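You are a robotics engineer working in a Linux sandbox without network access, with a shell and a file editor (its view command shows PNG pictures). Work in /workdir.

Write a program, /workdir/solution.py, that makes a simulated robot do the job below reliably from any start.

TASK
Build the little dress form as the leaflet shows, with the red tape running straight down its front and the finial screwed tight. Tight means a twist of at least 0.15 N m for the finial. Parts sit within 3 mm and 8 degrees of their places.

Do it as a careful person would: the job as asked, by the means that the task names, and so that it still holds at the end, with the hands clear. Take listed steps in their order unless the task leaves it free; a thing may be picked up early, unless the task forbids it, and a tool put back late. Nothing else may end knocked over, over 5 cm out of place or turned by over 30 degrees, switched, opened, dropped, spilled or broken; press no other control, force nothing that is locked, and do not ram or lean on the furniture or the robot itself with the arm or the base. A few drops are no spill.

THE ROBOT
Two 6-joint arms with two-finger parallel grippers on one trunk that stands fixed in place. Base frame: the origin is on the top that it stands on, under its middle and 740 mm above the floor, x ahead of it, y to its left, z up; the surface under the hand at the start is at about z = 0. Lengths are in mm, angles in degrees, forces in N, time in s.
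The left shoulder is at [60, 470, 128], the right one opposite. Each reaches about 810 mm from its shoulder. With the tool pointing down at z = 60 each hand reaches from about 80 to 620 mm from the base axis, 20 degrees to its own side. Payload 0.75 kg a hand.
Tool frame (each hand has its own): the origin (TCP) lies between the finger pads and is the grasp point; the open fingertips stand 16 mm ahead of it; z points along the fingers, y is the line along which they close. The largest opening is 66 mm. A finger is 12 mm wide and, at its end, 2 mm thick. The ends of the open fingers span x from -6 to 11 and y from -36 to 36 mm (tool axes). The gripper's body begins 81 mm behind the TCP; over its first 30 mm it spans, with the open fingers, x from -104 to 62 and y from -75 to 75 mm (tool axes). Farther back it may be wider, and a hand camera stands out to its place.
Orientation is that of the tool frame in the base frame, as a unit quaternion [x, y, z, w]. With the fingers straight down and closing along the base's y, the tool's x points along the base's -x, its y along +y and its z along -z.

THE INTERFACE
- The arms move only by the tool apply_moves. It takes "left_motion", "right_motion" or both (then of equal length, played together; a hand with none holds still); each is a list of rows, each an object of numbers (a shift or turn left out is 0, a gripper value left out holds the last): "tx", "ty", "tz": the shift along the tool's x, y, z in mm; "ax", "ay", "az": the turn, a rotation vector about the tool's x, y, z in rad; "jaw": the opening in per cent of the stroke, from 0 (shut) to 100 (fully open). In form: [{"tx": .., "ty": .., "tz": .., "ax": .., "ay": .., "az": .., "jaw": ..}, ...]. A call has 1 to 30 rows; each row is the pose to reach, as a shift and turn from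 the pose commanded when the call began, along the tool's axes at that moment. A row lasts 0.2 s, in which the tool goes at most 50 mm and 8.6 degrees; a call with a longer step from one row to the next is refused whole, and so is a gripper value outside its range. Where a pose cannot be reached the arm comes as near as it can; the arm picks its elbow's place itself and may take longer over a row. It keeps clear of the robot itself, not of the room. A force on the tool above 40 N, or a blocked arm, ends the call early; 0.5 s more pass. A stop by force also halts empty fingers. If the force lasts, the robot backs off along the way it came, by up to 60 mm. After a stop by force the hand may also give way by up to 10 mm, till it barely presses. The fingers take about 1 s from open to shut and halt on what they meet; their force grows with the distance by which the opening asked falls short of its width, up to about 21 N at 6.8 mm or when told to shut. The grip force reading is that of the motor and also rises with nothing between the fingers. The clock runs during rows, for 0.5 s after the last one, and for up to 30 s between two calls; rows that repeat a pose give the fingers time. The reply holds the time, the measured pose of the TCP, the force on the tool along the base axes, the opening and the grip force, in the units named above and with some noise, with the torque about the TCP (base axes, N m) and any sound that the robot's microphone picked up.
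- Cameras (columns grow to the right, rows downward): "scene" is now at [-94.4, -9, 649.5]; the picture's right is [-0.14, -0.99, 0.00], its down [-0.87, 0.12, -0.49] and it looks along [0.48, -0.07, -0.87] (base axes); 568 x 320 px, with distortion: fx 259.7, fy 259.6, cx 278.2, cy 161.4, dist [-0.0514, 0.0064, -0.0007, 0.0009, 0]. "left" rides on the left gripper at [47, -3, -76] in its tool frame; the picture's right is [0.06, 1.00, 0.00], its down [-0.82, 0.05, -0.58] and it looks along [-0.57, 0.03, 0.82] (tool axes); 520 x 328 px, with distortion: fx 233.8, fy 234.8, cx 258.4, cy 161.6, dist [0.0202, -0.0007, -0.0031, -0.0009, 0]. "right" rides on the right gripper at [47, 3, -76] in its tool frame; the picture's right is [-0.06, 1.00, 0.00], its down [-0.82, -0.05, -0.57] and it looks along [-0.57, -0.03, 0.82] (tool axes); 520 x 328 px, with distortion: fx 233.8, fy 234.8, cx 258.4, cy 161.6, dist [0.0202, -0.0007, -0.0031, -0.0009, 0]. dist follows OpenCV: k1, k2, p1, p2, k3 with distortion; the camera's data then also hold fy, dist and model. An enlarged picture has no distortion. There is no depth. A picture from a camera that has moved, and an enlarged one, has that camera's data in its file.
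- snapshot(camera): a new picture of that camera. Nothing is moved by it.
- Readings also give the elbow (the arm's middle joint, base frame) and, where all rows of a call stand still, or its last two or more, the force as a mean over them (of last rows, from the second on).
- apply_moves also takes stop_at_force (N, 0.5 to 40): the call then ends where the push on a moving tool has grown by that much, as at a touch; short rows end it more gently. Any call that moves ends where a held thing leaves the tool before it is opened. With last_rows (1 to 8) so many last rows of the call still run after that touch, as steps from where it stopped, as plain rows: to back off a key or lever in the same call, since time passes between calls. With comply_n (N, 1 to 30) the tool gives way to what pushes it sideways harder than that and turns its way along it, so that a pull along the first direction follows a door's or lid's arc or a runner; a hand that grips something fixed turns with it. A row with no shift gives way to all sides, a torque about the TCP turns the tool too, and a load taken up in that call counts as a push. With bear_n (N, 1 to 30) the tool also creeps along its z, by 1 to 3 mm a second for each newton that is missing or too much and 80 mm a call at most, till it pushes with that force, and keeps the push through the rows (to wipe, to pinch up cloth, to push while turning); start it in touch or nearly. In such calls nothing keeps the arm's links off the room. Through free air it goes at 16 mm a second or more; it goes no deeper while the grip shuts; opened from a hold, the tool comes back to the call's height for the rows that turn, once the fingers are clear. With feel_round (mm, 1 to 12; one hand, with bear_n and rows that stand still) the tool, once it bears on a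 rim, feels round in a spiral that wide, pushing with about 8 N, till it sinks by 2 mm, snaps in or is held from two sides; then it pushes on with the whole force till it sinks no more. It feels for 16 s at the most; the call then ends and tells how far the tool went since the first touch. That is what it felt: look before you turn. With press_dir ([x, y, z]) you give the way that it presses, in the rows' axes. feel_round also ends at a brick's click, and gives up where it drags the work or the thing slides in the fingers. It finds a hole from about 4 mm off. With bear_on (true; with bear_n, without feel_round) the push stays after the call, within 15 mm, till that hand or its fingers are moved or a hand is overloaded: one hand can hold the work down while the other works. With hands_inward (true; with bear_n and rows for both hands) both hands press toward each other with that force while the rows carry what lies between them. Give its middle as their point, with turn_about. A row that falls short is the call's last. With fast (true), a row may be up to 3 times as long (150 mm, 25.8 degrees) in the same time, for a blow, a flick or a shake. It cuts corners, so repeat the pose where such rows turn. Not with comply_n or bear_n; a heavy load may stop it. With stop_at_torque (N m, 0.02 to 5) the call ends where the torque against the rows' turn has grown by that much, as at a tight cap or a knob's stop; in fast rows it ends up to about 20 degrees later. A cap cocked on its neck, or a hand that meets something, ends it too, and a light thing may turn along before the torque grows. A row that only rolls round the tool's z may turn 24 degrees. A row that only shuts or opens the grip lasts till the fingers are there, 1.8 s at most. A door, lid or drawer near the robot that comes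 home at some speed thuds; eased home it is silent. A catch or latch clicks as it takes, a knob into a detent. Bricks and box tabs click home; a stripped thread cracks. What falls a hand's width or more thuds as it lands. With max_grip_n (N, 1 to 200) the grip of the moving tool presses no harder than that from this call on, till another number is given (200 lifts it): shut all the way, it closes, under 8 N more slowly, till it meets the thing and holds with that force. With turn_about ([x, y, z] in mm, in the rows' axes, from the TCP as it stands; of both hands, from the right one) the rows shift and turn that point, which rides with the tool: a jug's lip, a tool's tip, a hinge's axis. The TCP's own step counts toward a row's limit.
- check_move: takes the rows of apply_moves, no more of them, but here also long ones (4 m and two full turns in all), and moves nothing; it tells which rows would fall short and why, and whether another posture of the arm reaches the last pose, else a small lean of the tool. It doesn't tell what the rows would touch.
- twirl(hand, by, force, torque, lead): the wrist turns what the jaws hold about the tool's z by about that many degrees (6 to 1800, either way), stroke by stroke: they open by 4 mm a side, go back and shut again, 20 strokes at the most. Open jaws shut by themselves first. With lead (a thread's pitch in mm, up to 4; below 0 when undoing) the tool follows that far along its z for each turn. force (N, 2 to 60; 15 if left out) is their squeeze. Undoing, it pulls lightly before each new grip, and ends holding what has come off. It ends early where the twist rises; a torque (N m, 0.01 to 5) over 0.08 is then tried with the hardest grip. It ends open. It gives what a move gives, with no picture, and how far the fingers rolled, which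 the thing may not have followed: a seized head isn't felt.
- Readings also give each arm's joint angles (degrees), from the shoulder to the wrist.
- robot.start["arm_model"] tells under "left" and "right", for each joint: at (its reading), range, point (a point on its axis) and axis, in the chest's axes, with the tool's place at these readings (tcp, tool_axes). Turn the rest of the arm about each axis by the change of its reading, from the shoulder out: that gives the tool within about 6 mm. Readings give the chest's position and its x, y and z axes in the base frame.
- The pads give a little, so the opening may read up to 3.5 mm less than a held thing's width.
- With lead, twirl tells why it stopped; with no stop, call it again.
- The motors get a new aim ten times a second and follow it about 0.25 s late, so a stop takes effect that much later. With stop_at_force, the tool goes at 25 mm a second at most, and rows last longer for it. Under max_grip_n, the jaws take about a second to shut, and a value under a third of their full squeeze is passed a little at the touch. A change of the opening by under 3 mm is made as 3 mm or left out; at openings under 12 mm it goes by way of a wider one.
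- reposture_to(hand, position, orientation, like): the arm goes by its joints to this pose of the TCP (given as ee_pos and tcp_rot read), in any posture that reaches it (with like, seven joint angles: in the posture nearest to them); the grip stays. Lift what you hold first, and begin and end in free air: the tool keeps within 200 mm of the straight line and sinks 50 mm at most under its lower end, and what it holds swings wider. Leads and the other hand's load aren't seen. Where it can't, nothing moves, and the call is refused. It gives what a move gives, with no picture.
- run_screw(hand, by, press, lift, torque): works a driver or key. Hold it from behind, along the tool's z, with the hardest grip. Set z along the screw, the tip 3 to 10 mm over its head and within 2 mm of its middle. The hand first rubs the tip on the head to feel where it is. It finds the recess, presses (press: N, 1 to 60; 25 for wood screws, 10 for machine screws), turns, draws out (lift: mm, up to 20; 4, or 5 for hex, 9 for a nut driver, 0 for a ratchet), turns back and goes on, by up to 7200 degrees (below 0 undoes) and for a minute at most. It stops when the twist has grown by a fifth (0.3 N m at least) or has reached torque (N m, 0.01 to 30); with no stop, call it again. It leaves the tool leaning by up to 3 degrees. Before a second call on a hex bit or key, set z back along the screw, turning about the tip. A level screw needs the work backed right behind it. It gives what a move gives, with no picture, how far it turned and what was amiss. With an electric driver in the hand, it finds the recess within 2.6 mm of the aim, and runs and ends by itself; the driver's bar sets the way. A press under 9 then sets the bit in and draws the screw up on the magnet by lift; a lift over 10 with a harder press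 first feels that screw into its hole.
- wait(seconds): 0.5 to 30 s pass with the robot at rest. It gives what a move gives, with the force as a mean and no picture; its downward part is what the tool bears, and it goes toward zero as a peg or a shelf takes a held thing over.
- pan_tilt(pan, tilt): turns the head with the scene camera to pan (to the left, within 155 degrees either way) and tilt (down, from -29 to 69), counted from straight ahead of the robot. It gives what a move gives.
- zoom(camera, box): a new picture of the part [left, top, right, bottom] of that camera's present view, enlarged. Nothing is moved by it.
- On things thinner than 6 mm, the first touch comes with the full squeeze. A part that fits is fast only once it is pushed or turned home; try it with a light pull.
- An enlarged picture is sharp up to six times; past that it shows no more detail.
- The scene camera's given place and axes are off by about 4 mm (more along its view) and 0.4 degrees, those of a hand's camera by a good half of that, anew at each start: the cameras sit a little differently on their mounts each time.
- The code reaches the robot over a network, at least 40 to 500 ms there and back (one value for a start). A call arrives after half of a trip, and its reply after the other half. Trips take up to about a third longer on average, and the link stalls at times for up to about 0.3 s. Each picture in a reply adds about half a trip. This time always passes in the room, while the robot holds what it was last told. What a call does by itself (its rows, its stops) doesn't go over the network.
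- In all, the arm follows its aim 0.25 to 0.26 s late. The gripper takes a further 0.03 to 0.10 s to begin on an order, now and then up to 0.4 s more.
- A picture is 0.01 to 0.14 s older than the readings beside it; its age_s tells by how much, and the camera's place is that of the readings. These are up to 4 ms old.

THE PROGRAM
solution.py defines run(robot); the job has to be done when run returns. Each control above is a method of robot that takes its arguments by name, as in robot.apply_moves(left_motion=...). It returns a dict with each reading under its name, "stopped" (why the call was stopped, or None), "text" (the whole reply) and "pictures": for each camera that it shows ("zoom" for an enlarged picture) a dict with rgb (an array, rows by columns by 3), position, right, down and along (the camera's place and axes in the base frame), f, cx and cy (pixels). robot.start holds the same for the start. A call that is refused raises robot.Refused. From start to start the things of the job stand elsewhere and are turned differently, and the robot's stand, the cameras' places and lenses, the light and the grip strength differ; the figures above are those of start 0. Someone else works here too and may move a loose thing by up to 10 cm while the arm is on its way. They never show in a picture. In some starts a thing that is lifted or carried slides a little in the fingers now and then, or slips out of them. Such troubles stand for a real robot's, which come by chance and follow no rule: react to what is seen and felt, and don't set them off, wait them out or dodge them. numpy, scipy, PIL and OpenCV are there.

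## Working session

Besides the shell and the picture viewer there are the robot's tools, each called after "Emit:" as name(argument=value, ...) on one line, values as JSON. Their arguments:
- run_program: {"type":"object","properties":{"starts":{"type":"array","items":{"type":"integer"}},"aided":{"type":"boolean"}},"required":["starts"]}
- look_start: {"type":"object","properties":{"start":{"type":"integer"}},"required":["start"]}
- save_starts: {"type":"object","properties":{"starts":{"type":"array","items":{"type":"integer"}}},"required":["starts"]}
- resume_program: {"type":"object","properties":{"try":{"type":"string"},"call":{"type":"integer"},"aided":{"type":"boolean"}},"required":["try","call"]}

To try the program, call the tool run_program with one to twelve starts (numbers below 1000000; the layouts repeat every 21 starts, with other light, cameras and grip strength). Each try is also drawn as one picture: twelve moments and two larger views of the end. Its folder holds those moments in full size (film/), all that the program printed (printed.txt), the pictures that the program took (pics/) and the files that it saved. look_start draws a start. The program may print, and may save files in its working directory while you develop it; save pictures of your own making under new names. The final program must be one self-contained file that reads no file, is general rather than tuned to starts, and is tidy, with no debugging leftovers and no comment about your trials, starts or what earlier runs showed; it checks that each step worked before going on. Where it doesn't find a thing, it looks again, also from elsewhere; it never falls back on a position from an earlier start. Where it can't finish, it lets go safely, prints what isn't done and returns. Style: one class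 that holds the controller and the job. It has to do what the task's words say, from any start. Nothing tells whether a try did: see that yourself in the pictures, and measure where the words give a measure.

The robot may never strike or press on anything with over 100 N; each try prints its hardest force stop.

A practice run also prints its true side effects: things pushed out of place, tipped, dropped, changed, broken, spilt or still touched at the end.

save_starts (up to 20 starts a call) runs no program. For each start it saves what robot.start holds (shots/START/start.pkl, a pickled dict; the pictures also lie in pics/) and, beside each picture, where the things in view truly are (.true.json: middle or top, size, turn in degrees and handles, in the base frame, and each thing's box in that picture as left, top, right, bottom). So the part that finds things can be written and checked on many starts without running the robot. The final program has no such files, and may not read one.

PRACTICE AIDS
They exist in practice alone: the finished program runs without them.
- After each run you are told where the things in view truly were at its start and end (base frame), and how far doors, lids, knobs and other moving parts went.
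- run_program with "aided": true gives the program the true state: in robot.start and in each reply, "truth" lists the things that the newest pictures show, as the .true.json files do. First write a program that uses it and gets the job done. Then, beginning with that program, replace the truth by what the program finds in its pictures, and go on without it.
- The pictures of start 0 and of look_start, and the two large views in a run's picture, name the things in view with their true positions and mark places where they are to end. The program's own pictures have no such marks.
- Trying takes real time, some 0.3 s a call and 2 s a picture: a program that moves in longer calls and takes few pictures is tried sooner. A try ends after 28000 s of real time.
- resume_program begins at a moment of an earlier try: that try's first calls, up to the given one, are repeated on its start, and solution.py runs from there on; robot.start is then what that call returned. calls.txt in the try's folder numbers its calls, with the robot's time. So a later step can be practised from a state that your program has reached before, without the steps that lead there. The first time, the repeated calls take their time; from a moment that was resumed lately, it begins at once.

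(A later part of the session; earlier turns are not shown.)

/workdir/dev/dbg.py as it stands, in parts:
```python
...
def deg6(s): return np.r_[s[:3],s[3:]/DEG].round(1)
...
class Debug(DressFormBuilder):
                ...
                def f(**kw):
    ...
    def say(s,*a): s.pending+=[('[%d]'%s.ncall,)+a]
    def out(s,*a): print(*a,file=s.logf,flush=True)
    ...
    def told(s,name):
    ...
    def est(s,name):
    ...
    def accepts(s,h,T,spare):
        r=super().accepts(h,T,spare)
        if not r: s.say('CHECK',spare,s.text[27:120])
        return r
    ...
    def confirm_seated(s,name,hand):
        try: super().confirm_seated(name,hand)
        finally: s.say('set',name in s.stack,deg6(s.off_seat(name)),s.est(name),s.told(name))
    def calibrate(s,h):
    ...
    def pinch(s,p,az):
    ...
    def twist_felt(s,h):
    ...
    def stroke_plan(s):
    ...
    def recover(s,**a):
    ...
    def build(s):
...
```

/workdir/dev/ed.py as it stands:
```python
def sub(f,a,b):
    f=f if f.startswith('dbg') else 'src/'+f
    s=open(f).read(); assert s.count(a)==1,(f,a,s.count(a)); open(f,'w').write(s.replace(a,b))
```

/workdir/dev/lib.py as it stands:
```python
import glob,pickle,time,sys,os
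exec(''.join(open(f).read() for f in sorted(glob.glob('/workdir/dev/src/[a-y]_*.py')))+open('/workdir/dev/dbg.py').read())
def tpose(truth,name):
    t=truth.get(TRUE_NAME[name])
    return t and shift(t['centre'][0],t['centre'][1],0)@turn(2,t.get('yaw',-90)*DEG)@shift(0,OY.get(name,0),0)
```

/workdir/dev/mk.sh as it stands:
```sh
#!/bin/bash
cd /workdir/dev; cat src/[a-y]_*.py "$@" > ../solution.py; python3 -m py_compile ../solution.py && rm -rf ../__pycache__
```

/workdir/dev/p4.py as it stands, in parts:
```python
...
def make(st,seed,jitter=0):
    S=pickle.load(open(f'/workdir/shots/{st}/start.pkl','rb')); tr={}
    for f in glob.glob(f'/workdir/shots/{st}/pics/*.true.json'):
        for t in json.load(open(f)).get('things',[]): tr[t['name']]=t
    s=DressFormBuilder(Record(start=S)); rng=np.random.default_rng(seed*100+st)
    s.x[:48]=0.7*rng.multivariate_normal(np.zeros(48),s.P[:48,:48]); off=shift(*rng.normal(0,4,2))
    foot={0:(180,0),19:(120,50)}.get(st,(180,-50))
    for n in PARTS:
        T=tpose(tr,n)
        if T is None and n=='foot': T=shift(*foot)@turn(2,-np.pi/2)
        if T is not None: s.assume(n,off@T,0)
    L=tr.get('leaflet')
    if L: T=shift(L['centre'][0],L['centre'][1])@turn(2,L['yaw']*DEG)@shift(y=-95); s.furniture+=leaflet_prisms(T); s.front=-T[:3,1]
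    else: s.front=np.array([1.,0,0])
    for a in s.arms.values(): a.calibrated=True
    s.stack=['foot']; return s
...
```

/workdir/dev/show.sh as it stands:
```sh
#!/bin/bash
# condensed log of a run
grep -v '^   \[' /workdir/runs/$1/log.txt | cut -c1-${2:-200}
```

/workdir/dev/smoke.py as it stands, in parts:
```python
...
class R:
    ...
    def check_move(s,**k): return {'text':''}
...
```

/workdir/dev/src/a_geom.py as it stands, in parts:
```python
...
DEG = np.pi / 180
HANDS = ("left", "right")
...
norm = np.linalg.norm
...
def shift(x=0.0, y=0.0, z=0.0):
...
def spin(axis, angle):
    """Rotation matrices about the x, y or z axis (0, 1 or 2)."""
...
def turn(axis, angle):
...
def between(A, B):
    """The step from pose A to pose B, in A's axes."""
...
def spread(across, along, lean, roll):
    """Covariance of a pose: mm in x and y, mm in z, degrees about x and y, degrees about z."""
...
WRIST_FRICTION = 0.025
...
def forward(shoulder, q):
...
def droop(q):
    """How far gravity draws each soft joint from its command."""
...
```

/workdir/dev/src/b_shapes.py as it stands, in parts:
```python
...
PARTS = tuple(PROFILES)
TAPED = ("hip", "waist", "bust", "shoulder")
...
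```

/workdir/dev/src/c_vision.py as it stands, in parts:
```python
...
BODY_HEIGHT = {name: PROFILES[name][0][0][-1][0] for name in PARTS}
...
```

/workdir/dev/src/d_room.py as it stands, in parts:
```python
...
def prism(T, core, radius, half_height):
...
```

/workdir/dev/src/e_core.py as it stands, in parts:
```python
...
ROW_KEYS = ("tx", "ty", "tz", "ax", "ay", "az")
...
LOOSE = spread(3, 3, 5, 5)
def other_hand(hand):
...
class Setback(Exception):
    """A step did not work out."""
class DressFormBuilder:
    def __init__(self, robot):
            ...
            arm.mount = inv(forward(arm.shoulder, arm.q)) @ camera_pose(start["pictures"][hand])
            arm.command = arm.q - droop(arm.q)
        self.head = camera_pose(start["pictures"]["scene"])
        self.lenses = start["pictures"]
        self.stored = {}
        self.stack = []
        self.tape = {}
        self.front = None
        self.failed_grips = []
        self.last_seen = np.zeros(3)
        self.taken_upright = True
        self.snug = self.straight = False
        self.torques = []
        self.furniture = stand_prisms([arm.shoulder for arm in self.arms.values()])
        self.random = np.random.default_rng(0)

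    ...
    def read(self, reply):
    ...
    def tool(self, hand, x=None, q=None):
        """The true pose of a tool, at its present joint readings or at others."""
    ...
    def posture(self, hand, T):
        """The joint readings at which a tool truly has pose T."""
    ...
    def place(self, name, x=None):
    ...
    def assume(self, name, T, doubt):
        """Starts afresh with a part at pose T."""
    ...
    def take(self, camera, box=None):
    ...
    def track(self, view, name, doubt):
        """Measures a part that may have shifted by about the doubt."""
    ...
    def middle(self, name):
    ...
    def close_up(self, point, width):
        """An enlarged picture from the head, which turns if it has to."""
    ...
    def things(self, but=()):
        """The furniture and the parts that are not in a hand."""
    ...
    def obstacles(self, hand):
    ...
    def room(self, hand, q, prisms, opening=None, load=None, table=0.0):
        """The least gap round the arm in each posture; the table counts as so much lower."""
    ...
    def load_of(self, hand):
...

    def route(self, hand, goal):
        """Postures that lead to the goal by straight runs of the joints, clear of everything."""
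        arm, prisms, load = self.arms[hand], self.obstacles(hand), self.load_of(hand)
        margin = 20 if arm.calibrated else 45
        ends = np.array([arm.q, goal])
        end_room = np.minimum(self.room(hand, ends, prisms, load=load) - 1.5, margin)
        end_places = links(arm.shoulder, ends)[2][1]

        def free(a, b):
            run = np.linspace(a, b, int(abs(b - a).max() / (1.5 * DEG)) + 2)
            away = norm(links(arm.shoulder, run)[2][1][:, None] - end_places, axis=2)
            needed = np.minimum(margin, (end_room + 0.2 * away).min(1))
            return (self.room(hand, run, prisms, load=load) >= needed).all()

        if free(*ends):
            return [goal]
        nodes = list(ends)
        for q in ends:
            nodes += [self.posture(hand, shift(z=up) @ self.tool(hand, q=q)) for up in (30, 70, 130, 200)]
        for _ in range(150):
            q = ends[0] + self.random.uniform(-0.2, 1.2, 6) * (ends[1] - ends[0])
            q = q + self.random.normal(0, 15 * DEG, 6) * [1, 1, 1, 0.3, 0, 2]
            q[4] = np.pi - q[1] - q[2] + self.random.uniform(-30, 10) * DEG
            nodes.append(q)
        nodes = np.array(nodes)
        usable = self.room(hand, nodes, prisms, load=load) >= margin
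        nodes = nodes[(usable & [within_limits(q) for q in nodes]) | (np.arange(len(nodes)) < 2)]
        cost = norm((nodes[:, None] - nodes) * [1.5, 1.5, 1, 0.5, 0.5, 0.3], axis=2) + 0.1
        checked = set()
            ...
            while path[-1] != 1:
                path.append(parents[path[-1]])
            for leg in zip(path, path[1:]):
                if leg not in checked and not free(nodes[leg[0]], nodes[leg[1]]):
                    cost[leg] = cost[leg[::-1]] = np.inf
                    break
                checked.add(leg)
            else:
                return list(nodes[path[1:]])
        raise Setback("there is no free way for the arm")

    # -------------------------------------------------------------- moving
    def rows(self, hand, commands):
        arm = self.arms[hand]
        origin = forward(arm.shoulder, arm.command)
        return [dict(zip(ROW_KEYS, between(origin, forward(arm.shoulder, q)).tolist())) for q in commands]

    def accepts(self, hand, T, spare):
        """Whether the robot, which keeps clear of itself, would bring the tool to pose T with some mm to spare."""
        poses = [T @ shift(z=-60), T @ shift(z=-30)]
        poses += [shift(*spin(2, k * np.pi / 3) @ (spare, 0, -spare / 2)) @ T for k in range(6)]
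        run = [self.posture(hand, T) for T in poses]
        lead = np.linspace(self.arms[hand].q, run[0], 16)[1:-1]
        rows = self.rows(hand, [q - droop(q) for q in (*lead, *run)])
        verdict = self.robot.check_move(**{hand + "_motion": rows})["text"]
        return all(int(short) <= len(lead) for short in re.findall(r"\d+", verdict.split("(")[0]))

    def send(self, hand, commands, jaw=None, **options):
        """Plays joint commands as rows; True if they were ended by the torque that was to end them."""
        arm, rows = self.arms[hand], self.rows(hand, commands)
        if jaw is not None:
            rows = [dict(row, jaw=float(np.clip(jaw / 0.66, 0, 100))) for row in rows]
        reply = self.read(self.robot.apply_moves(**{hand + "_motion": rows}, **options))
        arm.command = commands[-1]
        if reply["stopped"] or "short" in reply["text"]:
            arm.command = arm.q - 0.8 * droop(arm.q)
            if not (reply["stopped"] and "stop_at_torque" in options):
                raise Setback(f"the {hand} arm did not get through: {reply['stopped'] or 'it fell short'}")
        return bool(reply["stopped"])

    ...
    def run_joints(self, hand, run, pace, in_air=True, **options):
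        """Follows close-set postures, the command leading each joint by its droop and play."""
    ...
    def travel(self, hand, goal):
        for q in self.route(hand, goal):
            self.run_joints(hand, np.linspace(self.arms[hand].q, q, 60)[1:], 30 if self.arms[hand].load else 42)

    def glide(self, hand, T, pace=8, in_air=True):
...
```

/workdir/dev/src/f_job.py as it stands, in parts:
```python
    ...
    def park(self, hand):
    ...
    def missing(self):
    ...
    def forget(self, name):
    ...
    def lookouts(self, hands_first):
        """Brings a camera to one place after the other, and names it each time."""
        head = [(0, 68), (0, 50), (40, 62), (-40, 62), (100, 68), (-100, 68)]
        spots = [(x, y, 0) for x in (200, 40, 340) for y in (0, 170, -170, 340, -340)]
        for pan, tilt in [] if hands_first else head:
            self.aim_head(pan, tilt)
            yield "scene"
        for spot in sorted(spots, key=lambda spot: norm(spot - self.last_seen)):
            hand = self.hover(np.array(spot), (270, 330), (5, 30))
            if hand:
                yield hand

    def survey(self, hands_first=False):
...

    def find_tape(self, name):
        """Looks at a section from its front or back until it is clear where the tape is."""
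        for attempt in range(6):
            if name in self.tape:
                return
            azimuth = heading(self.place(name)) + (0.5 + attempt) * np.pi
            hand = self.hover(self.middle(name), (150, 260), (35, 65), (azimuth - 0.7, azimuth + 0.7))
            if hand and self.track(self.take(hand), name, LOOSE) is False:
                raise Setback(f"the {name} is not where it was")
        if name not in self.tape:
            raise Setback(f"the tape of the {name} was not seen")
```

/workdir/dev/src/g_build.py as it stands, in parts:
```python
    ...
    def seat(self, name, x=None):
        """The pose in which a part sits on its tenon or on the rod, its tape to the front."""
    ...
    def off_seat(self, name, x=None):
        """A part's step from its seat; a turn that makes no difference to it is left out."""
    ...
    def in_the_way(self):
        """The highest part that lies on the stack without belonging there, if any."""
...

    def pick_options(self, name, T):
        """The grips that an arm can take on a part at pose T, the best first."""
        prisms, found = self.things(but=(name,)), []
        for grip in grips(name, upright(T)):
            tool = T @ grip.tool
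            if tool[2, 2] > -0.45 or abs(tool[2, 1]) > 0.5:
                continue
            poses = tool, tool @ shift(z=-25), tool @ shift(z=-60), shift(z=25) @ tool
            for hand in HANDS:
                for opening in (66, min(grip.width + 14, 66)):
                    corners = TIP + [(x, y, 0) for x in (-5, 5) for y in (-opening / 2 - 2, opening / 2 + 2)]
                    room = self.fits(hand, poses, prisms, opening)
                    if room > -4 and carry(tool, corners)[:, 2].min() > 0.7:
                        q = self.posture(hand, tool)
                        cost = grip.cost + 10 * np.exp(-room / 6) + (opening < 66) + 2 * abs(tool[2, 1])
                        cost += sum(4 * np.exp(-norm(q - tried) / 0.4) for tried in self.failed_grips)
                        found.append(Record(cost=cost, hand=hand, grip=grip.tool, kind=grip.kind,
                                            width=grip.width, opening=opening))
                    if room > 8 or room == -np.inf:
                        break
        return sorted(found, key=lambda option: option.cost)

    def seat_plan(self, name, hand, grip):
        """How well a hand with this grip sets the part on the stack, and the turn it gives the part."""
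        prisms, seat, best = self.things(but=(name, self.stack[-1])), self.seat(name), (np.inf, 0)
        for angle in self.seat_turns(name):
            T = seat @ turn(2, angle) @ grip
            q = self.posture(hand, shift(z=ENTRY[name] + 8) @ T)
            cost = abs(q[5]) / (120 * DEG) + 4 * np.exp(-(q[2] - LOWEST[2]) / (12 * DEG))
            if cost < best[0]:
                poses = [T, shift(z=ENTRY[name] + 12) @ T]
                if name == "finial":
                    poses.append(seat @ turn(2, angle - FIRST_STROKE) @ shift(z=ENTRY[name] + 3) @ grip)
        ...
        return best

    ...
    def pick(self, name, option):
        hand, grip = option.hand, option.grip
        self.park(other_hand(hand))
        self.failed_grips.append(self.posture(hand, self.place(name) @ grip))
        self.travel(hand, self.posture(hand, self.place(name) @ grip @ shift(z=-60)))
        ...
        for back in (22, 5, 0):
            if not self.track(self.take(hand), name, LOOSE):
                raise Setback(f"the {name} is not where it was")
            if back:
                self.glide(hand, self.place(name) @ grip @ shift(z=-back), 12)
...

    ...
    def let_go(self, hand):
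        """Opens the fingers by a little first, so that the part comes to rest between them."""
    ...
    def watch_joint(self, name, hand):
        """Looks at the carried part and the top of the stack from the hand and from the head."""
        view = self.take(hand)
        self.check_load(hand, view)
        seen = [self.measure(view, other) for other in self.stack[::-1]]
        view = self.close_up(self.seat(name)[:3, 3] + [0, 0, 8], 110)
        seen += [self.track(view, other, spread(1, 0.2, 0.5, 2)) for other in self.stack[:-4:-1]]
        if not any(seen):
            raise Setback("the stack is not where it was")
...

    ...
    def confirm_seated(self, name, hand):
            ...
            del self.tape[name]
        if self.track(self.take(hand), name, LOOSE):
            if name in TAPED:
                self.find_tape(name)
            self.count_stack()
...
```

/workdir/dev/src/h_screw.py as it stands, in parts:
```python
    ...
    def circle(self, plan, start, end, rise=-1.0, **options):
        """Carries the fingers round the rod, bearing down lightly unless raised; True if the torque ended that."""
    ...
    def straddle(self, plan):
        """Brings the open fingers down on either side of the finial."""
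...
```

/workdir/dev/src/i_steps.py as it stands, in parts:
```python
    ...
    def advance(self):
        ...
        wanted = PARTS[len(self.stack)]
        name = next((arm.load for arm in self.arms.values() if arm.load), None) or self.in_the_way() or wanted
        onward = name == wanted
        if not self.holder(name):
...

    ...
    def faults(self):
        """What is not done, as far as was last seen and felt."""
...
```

View /workdir/pics/t.png

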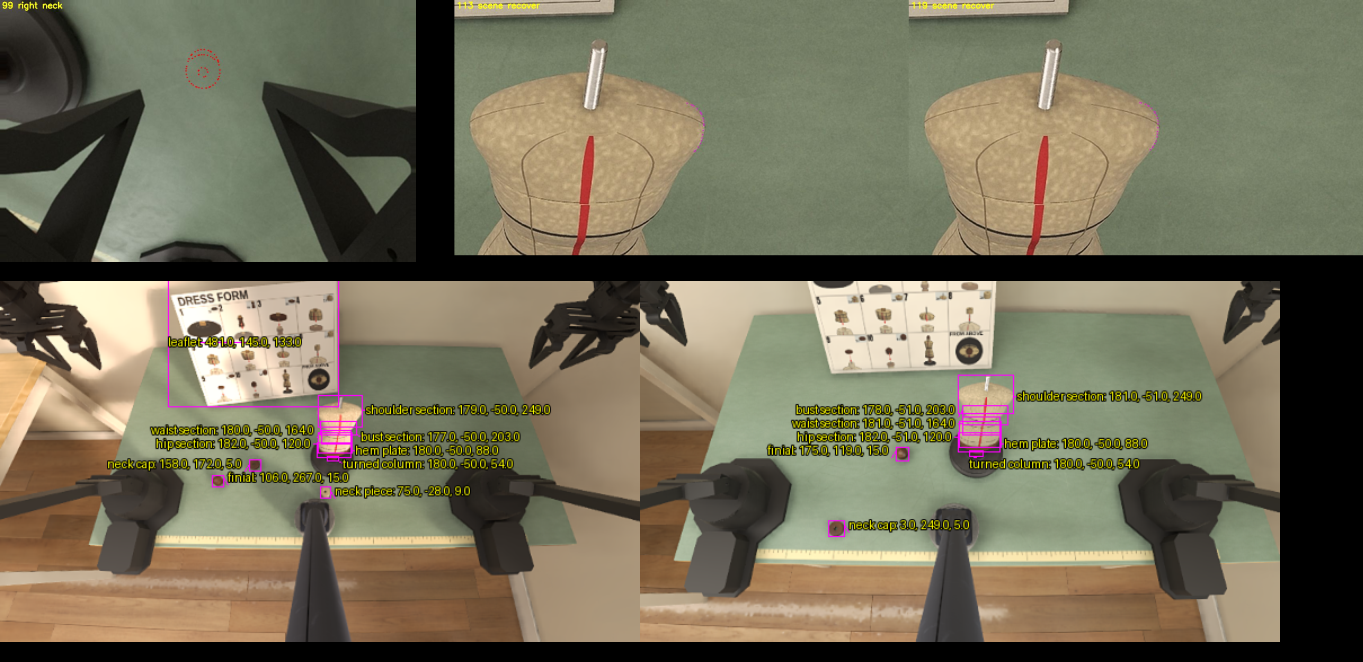

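```bash
cd /workdir/dev; ./show.sh 049_start18 200 | grep -B2 -A3 -E 'SETBACK' | cut -c1-190; echo; ./show.sh 049_start19 160 | grep -B3 -A3 -E 'SETBACK'; echo; ./show.sh 049_start4 130 | grep -E 'waist'|tail -8; echo; ./show.sh 049_start7 90 | sed -n '/plan/,$p' | cut -c1-60 | head -40 | tr '\n' '|'
```

```text
[270] set True [-0.1  0.3 -0.   0.  -0.1  0.7] [176.6 -52.7 202.7 -91.6   0.6] ([178.0, -50.0, 203.0], -91.0, 0)
[272] STOP ["right hand out of reach, approached as far as the arm can: row 12 (row 12: the arm would meet the robot's body; short by 7.0 mm and 1.0 degrees)"]
[272] SETBACK the right arm did not get through: it fell short ['travel', 'run_joints', 'send', 'send']
[283] tape shoulder seen 
[284] grip shoulder right 1.8 66 0 q [ 10. -34. 156.  -2.  57.   1.]
[298] held [ 0.1  0.2  0.3 -0.1 -0.8 -0.3] 4.2
--
[439] held [ 0.1 -0.3  0.8 -1.  -0.1  0.2] 25.3
[455] dip finial 0 True [-1.   1.2  6.5  0.3 -0.6 -0. ] [1.2, -11.4, 7.6]
[462] SETBACK the finial does not sit right ['advance', 'set_on', 'confirm_seated', 'confirm_seated']
[462] set False [-3.2  1.4  7.2 -0.1  0.3 -0. ] [180.6 -49.8 295.9 118.8   0.3] ([181.0, -49.0, 294.0], -160.0, 0)
[468] plan right 0 -290 170
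[479] pinch 25.6 32.9 [  1.    1.7   5.9 -10.2] ('-90.0 89.0 87.0 -95.0 -97.0 -99.0 -100.0', [180.0, -49.0, 249.0], ([181.0, -49.0, 294.0], -160.0, 0))

[444] dip finial 0 True [ 1.  -0.3  6.2  0.5  0.5  0. ] [3.5, 11.2, 8.9]
[451] set True [-0.4 -0.7  4.8 -0.8 -1.1  0. ] [118.5  46.6 293.6 136.2   1.3] ([120.0, 50.0, 294.0], -148.0, 0)
[451] plan left 5 -440 170
[451] SETBACK there is no free way for the arm ['straddle', 'park', 'travel', 'route']
[456] plan left 5 -440 170
[468] pinch 25.2 32.8 [-1.   1.3  5.5 -6.4] ('90.0 89.0 -92.0 -93.0 -93.0 -94.0 -96.0', [119.0, 51.0, 251.0], ([119.0, 51.0, 296.0], -148.0, 0))
[476] pinch 25.5 32.8 [ -0.9   1.3   5.3 -11.4] ('90.0 88.0 -95.0 -97.0 -100.0 -102.0 -101.0', [119.0, 50.0, 249.0], ([120.0, 50.0, 294.0], 46.0, 0))

[179] tape waist seen 
[180] grip waist right 1.7 66 10 q [ 67. -19. 145.  12.  50. -64.]
[207] dip waist 0 False [ 0.2 -0.5  9.9  0.1  0.1 -0.2] [3.7, 12.0, 4.5]
[219] dip waist 1 False [-0.5  0.2  8.4  0.2  0.8  0.4] [2.1, 10.2, 2.7]
[233] dip waist 2 False [-1.  -0.3  8.9 -0.  -0.1  0.1] [2.0, 9.6, 12.0]
[244] dip waist 3 False [-0.1  0.4  9.1  0.   0.8  0.3] [3.7, 12.8, 6.9]
[252] dip waist 4 False [-1.5  0.4 12.9  0.4  0.2 -0.3] [-1.4, -1.3, 1.1]
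[269] dip waist 5 True [ 0.6 -0.5  0.7  0.5  0.7  0. ] [2.6, 11.9, 7.2]

[438] plan right 5 -285 170|[453] pinch 25.2 33.1 [  1.    0.2   5.8 -11.7] ('-90.0 -92.|[461] pinch 25.2 33.3 [  0.7   0.2   5.4 -14. ] ('-90.0 -92.|[470] pinch 25.4 33.2 [  0.5   0.5   5.  -14.2] ('-90.0 -92.|[480] pinch 25.2 33.8 [  0.4   0.1   4.4 -13.6] ('-90.0 -92.|[491] pinch 25.2 33.4 [  0.4   0.4   4.  -13.7] ('-90.0 -92.|[492] snug 77 3.9|[500] pinch 25.4 33.5 [  0.3   0.3   3.6 -12.2] ('-90.0 -92.|[540] wrench [ 0.01  0.05  0.04  0.02  0.05  0.03  0.03  0.0|[547] pinch 25.2 33.0 [  0.4   0.6   3.8 -13.7] ('-90.0 -92.|[555] pinch 25.2 33.4 [  0.5   0.2   3.4 -15. ] ('-90.0 -92.|[565] pinch 25.4 32.7 [  0.3   0.3   2.9 -14.9] ('-90.0 -92.|[566] snug 84 2.9|[572] TRACK finial scene False  v131|[575] pinch 25.2 32.6 [  0.1   0.3   2.6 -11.6] ('-90.0 -92.|[615] wrench [0.02 0.01 0.01 0.02 0.02 0.03 0.04 0.02 0.03 0|[623] pinch 25.4 33.1 [  0.5   0.4   2.6 -14.7] ('-90.0 -92.|[632] pinch 25.2 32.9 [  0.5   0.1   2.2 -14.8] ('-90.0 -92.|[633] snug 82 2.2|[642] pinch 25.2 32.9 [  0.2   0.    2.1 -12. ] ('-90.0 -92.|[682] wrench [-0.01  0.02  0.03  0.04  0.03  0.03  0.04  0.0|[689] pinch 25.2 33.0 [  0.4  -0.    2.2 -14.2] ('-90.0 -92.|[697] pinch 25.2 32.5 [  0.4   0.2   1.8 -14.4] ('-90.0 -92.|[706] pinch 25.2 33.0 [  0.4   0.    1.3 -14.9] ('-90.0 -92.|[707] snug 81 1.3|[718] pinch 25.2 33.0 [ -0.   -0.3   1.2 -11.7] ('-90.0 -92.|[758] wrench [0.03 0.02 0.   0.04 0.   0.05 0.06 0.06 0.03 0|[766] pinch 25.4 33.1 [  0.3  -0.    1.1 -14.3] ('-90.0 -92.|[767] snug 77 1.1|[773] TRACK finial scene False  v143|[776] pinch 25.4 32.6 [  0.2  -0.4   0.8 -12.9] ('-90.0 -92.|[816] wrench [ 0.01  0.03  0.04  0.05  0.02  0.03  0.02  0.0|[823] pinch 25.4 33.1 [  0.3   0.5   0.8 -15. ] ('-90.0 -92.|[831] pinch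 25.4 32.7 [  0.2   0.3   0.4 -14.9] ('-90.0 -92.|[839] pinch 25.2 32.9 [  0.3   0.2   0.1 -14.6] ('-90.0 -92.|[840] snug 82 0.1|[846] TRACK finial scene False  v148|[850] pinch 25.2 33.0 [ -0.   -0.   -0.2 -11.9] ('-90.0 -92.|[881] wrench [0.05 0.08 0.06 0.13 0.11 0.14 0.18 0.2  0.2  0|[884] straight [-0.1  0.1 -0.3 -0.7] ('-90.0 -87.0 96.0 -87.|
```

```bash
cd /workdir/dev; for d in ../runs/045_start* ../runs/049_start*; do grep -q wrench $d/log.txt && echo "${d##*/} $(grep plan $d/log.txt | tail -1 | cut -d' ' -f3,4) F=$(grep pinch $d/log.txt | tail -1 | cut -d' ' -f3,4) $(grep wrench $d/log.txt | tail -1 | cut -d' ' -f3-)"; done
```

```text
045_start1 right 0 F=25.2 32.9 [0.08 0.09 0.16 0.15 0.15 0.15 0.17 0.18 0.2  0.24 0.24] 25.2
045_start12 right 0 F=25.3 32.9 [0.1  0.15 0.13 0.13 0.19 0.14 0.19 0.22 0.21 0.25] 25.3
045_start16 left 0 F=25.5 21.7 [0.12 0.13 0.16 0.19 0.2  0.18 0.2  0.2  0.13] 25.8
045_start2 right 5 F=25.4 26.1 [0.12 0.2  0.17 0.21 0.2  0.14] 25.2
045_start6 left 0 F=25.2 32.9 [0.03 0.05 0.09 0.1  0.18 0.15 0.21 0.26] 25.2
045_start9 left 10 F=25.3 30.7 [0.09 0.13 0.22 0.23] 25.3
049_start10 left 0 F=25.2 32.6 [0.12 0.13 0.19 0.2  0.2  0.23 0.22] 25.2
049_start11 left 0 F=25.5 19.9 [0.07 0.09 0.08 0.11 0.17 0.17 0.18 0.18 0.09] 25.5
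049_start13 right 0 F=25.5 26.0 [0.1  0.07 0.11 0.16 0.21 0.19 0.27] 25.5
049_start14 right 5 F=25.4 33.1 [0.07 0.09 0.07 0.1  0.11 0.15 0.17 0.18 0.2  0.21 0.24] 25.4
049_start15 left 0 F=25.3 33.2 [0.15 0.14 0.17 0.18 0.21 0.23] 25.2
049_start18 right 0 F=24.6 32.5 [0.11 0.11 0.13 0.17 0.22 0.2  0.21 0.25] 24.6
049_start19 left 5 F=25.2 33.2 [0.1  0.12 0.13 0.2  0.24 0.28] 25.2
049_start4 left 0 F=25.2 33.3 [0.1  0.08 0.12 0.1  0.12 0.18 0.18 0.19 0.25] 25.2
049_start5 right 5 F=25.4 25.0 [0.09 0.09 0.12 0.11 0.14 0.18 0.21 0.2  0.23 0.22] 25.3
049_start7 right 5 F=25.2 33.0 [0.05 0.08 0.06 0.13 0.11 0.14 0.18 0.2  0.2  0.24] 25.2
```

```bash
cd /workdir/dev; sed -i 's/foot={0:(180,0),19:(120,50)}/foot={0:(180,0),19:(120,50),4:(180,50)}/' p4.py; cat > p9.py <<'E'
from p4 import *
for st in range(20):
    s=make(st,0); f=s.place('foot')[:3,3]; row=[]
    near=[n for n in PARTS[1:] if n in s.stored and norm(s.place(n)[:3,3]-f)<175]
    now={n:min([o.cost for o in s.pick_options(n,s.place(n))],default=99) for n in near}
    for n in PARTS[1:]:
        if n in near:
            O=s.pick_options(n,s.place(n)); row.append('%s d%d %.1f>%.1f(%d)'%(n,norm(s.place(n)[:3,3]-f),now[n],O[0].cost if O else 99,sum(o.cost<4 for o in O)))
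        s.assume(n,s.seat(n),0); s.stack.append(n)
    print(st,'; '.join(row),flush=True)
E
python3 p9.py
```

```text
0 column d143 0.0>0.0(19); hip d136 0.0>0.0(19)
1 hip d139 0.0>0.0(22); waist d145 0.0>0.3(17); bust d164 0.0>0.0(17)
2 column d142 0.0>0.0(22); hem d141 0.1>0.1(22); cap d115 0.7>0.7(56)
3 hip d170 0.0>0.0(20)
4 hem d154 0.0>0.0(28); cap d139 0.8>0.8(106)
5 
6 column d110 0.0>0.0(20); waist d154 0.0>0.0(21)
7 column d120 0.0>0.0(23); hem d156 0.1>0.1(19)
8 waist d155 0.0>0.0(18); neck d158 0.4>0.4(127); finial d169 0.4>0.4(141)
9 column d132 0.0>0.0(19); hip d169 0.0>0.0(20); neck d127 0.4>0.4(80); cap d140 0.7>0.7(92)
10 bust d139 0.0>0.0(12); shoulder d157 0.0>0.0(151); neck d157 0.6>0.6(131)
11 column d157 0.0>0.0(32)
12 bust d144 0.0>0.4(19); neck d138 0.5>0.5(98)
13 
14 neck d120 0.9>1.7(20)
15 neck d99 0.4>0.9(37)
16 hip d108 0.1>0.3(26); neck d96 0.8>2.3(12)
17 column d143 0.7>0.7(10); bust d129 0.0>0.2(20); neck d107 2.4>7.5(0)
18 bust d140 0.0>0.0(18); neck d170 0.5>0.5(131)
19 bust d138 0.1>0.0(18)
```

```bash
cd /workdir/dev; python3 - <<'E'
from ed import sub
sub('e_core.py','''    def route(self, hand, goal):
        """Postures that lead to the goal by straight runs of the joints, clear of everything."""
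        arm, prisms, load = self.arms[hand], self.obstacles(hand), self.load_of(hand)
        margin = 20 if arm.calibrated else 45
''','''    def route(self, hand, goal, margin):
        """Postures that lead to the goal by straight runs of the joints, so far clear of everything; or None."""
        arm, prisms, load = self.arms[hand], self.obstacles(hand), self.load_of(hand)
''')
sub('e_core.py','(end_room + 0.2 * away)','(end_room + margin / 100 * away)')
sub('e_core.py','''        for q in ends:
            nodes += [self.posture(hand, shift(z=up) @ self.tool(hand, q=q)) for up in (30, 70, 130, 200)]
''','''        for q in ends:
            ways = [(0, 0, up) for up in (30, 70, 130, 200)] + list(self.random.normal((0, 0, 50), 50, (16, 3)))
            nodes += [self.posture(hand, shift(*way) @ self.tool(hand, q=q)) for way in ways]
''')
sub('e_core.py','''                return list(nodes[path[1:]])
        raise Setback("there is no free way for the arm")
''','''                return list(nodes[path[1:]])

    def widest_route(self, hand, goal):
        """A route with as much room as can be had, and that room."""
        for margin in (20, 20, 11, 5) if self.arms[hand].calibrated else (45, 45):
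            stops = self.route(hand, goal, margin)
            if stops:
                return stops, margin
        return [], 0
''')
sub('e_core.py','''        for q in self.route(hand, goal):
            self.run_joints(hand, np.linspace(self.arms[hand].q, q, 60)[1:], 30 if self.arms[hand].load else 42)
''','''        arm, (stops, margin) = self.arms[hand], self.widest_route(hand, goal)
        if not stops:
            raise Setback("there is no free way for the arm")
        for q in stops:
            self.run_joints(hand, np.linspace(arm.q, q, 60)[1:], 14 if margin < 20 else 30 if arm.load else 42)
''')
s=open('src/e_core.py').read()
a=s.index('    def accepts('); b=s.index('    def send(')
s=s[:a]+'''    def accepts(self, hand, T, spare):
        """Whether a way leads to pose T and the robot, which keeps clear of itself, goes there with mm to spare."""
        poses = [T @ shift(z=-60), T @ shift(z=-30)]
        poses += [shift(*spin(2, k * np.pi / 3) @ (spare, 0, -spare / 2)) @ T for k in range(6)]
        run = [self.posture(hand, T) for T in poses]
        lead = np.linspace(self.arms[hand].q, run[0], 20)[1:-1]
        rows = self.rows(hand, [q - droop(q) for q in (*lead, *run)])
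        self.park(other_hand(hand))
        verdict = self.robot.check_move(**{hand + "_motion": rows})["text"]
        short = [int(row) for row in re.findall(r"\\d+", verdict.split("(")[0])]
        return max(short, default=0) <= len(lead) and bool(self.widest_route(hand, run[0])[0])

'''+s[b:]
open('src/e_core.py','w').write(s)
sub('e_core.py','''        arm = self.arms[hand]
        origin = forward(arm.shoulder, arm.command)
        return [dict(zip(ROW_KEYS, between(origin, forward(arm.shoulder, q)).tolist())) for q in commands]
''','''        """Joint commands as rows, whose rotation vectors run on smoothly beyond half a turn."""
        arm, steps = self.arms[hand], [np.zeros(6)]
        for q in commands:
            step = between(forward(arm.shoulder, arm.command), forward(arm.shoulder, q))
            if norm(step[3:] - steps[-1][3:]) > np.pi:
                step[3:] *= 1 - 2 * np.pi / norm(step[3:])
            steps.append(step)
        return [dict(zip(ROW_KEYS, step.tolist())) for step in steps[1:]]
''')
sub('f_job.py','''    def find_tape(self, name):''','''    def keep_in_sight(self, hand, name):
        """Measures a part from a hand; where the hand sees that it is gone, it counts as missing."""
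        found = self.track(self.take(hand), name, LOOSE)
        if found is False:
            self.forget(name)
            raise Setback(f"the {name} is not where it was")
        return found

    def find_tape(self, name):''')
sub('f_job.py','''            if hand and self.track(self.take(hand), name, LOOSE) is False:
                raise Setback(f"the {name} is not where it was")
''','''            if hand:
                self.keep_in_sight(hand, name)
''')
sub('g_build.py','''            if not self.track(self.take(hand), name, LOOSE):
                raise Setback(f"the {name} is not where it was")
''','''            if not self.keep_in_sight(hand, name):
                raise Setback(f"the {name} is hidden from the hand")
''')
sub('g_build.py','''    def pick_options(self, name, T):
        """The grips that an arm can take on a part at pose T, the best first."""
        prisms, found = self.things(but=(name,)), []''','''    def pick_options(self, name, T, besides=()):
        """The grips that an arm can take on a part at pose T, also clear of further prisms, the best first."""
        prisms, found = [*self.things(but=(name,)), *besides], []''')
sub('g_build.py','''    def seat_plan(self, name, hand, grip):''','''    def hemmed_in(self):
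        """A later part that the growing form would put out of easy reach, if any."""
        foot = self.place("foot")
        for name in PARTS[len(self.stack) + 1:]:
            if norm(self.middle(name) - foot[:3, 3]) < 140:
                half = sum(map(BODY_HEIGHT.get, PARTS[:PARTS.index(name)])) / 2
                now, later = (min([99] + [option.cost for option in self.pick_options(name, self.place(name), form)])
                              for form in ([], [prism(foot @ shift(z=half), (16, 0), 27, half)]))
                if later > max(now + 2, 4):
                    return name

    def seat_plan(self, name, hand, grip):''')
sub('g_build.py','''        self.park(other_hand(hand))
        self.failed_grips''','''        self.failed_grips''')
sub('i_steps.py','''        name = next((arm.load for arm in self.arms.values() if arm.load), None) or self.in_the_way() or wanted
''','''        held = next((arm.load for arm in self.arms.values() if arm.load), None)
        name = held or self.in_the_way() or self.hemmed_in() or wanted
''')
sub('g_build.py','''        if self.track(self.take(hand), name, LOOSE):
            if name in TAPED:
''','''        view = self.take(hand)
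        if self.track(view, name, LOOSE):
            for other in self.stack[:-4:-1]:
                self.track(view, other, spread(1, 0.2, 0.5, 2))
            if name in TAPED:
''')
sub('dbg.py','''s.say('CHECK',spare,s.text[27:120])''','''s.say('CHECK',spare,s.text.split('(',1)[-1][:60])''')
E
cat > p10.py <<'E'
from p1 import *
s=load('049_start17',317); O=s.pick_options('neck',s.place('neck'))
for h in HANDS: s.arms[h].q=s.arms[h].parked
for o in O[:5]:
    t=time.time(); r=s.widest_route(o.hand,s.posture(o.hand,s.place('neck')@o.grip@shift(z=-60))); print(o.hand,round(o.cost,1),len(r[0]),r[1],round(time.time()-t,1))
import p4
for st in range(20):
    s=p4.make(st,0); t=time.time(); print(st,s.hemmed_in() if not s.missing() else '?',round(time.time()-t,1),end='; ')
E
python3 p10.py; grep -n 'def forget' -A8 src/f_job.py
```

```text
right 12.0 3 11 15.6
left 12.8 2 5 9.6
right 13.0 2 20 10.2
left 13.8 3 11 9.9
right 14.4 3 20 2.8
0 None 0.1; 1 None 0.0; 2 None 1.2; 3 None 0.0; 4 None 0.7; 5 None 0.0; 6 None 0.0; 7 None 0.0; 8 None 0.0; 9 None 0.8; 10 None 0.0; 11 None 0.0; 12 None 0.7; 13 None 0.0; 14 None 1.1; 15 None 1.1; 16 None 1.4; 17 neck 1.5; 18 None 0.0; 19 None 0.2; 50:    def forget(self, name):
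51-        self.last_seen = self.middle(name)
52-        self.unstack(name)
53-        self.tape.pop(name, None)
54-        del self.stored[name]
55-
56-    def find_front(self):
57-        """The form is to face the way that the leaflet faces."""
58-        for pan, tilt in ((0, 50), (0, 68), (45, 55), (-45, 55), (110, 68), (-110, 68), (150, 68), (-150, 68)):
```

```bash
cd /workdir/dev; python3 - <<'E'
from ed import sub
sub('dbg.py',"finally: s.say('set',name in s.stack,deg6(s.off_seat(name)),s.est(name),s.told(name))","finally: name in s.stored and s.say('set',name in s.stack,deg6(s.off_seat(name)),s.est(name),s.told(name))")
E
cat > e22.py <<'E'
def work(s):
    s.build()
    if s.faults(): return
    p=s.stroke_plan(); s.straddle(p); A=p.middle+np.arange(-24,31,3)*DEG; s.pinch(p,A[0]); out=[]
    for a,b in zip(A,A[1:]):
        s.circle(p,a,b); f=s.twist_felt(p.hand)-2*WRIST_FRICTION/s.tool(p.hand)[2,2]; s.close_up(s.middle('bust'),200)
        out.append('%.2f/%d/%d'%(f,s.told('shoulder')[1],(s.told('finial')[1]-s.told('shoulder')[1])%360))
    s.say('UNDO',*out); s.let_go(p.hand); s.recover(keep_load=False)
E
./mk.sh dbg.py e22.py
```

```text
(no output)
```

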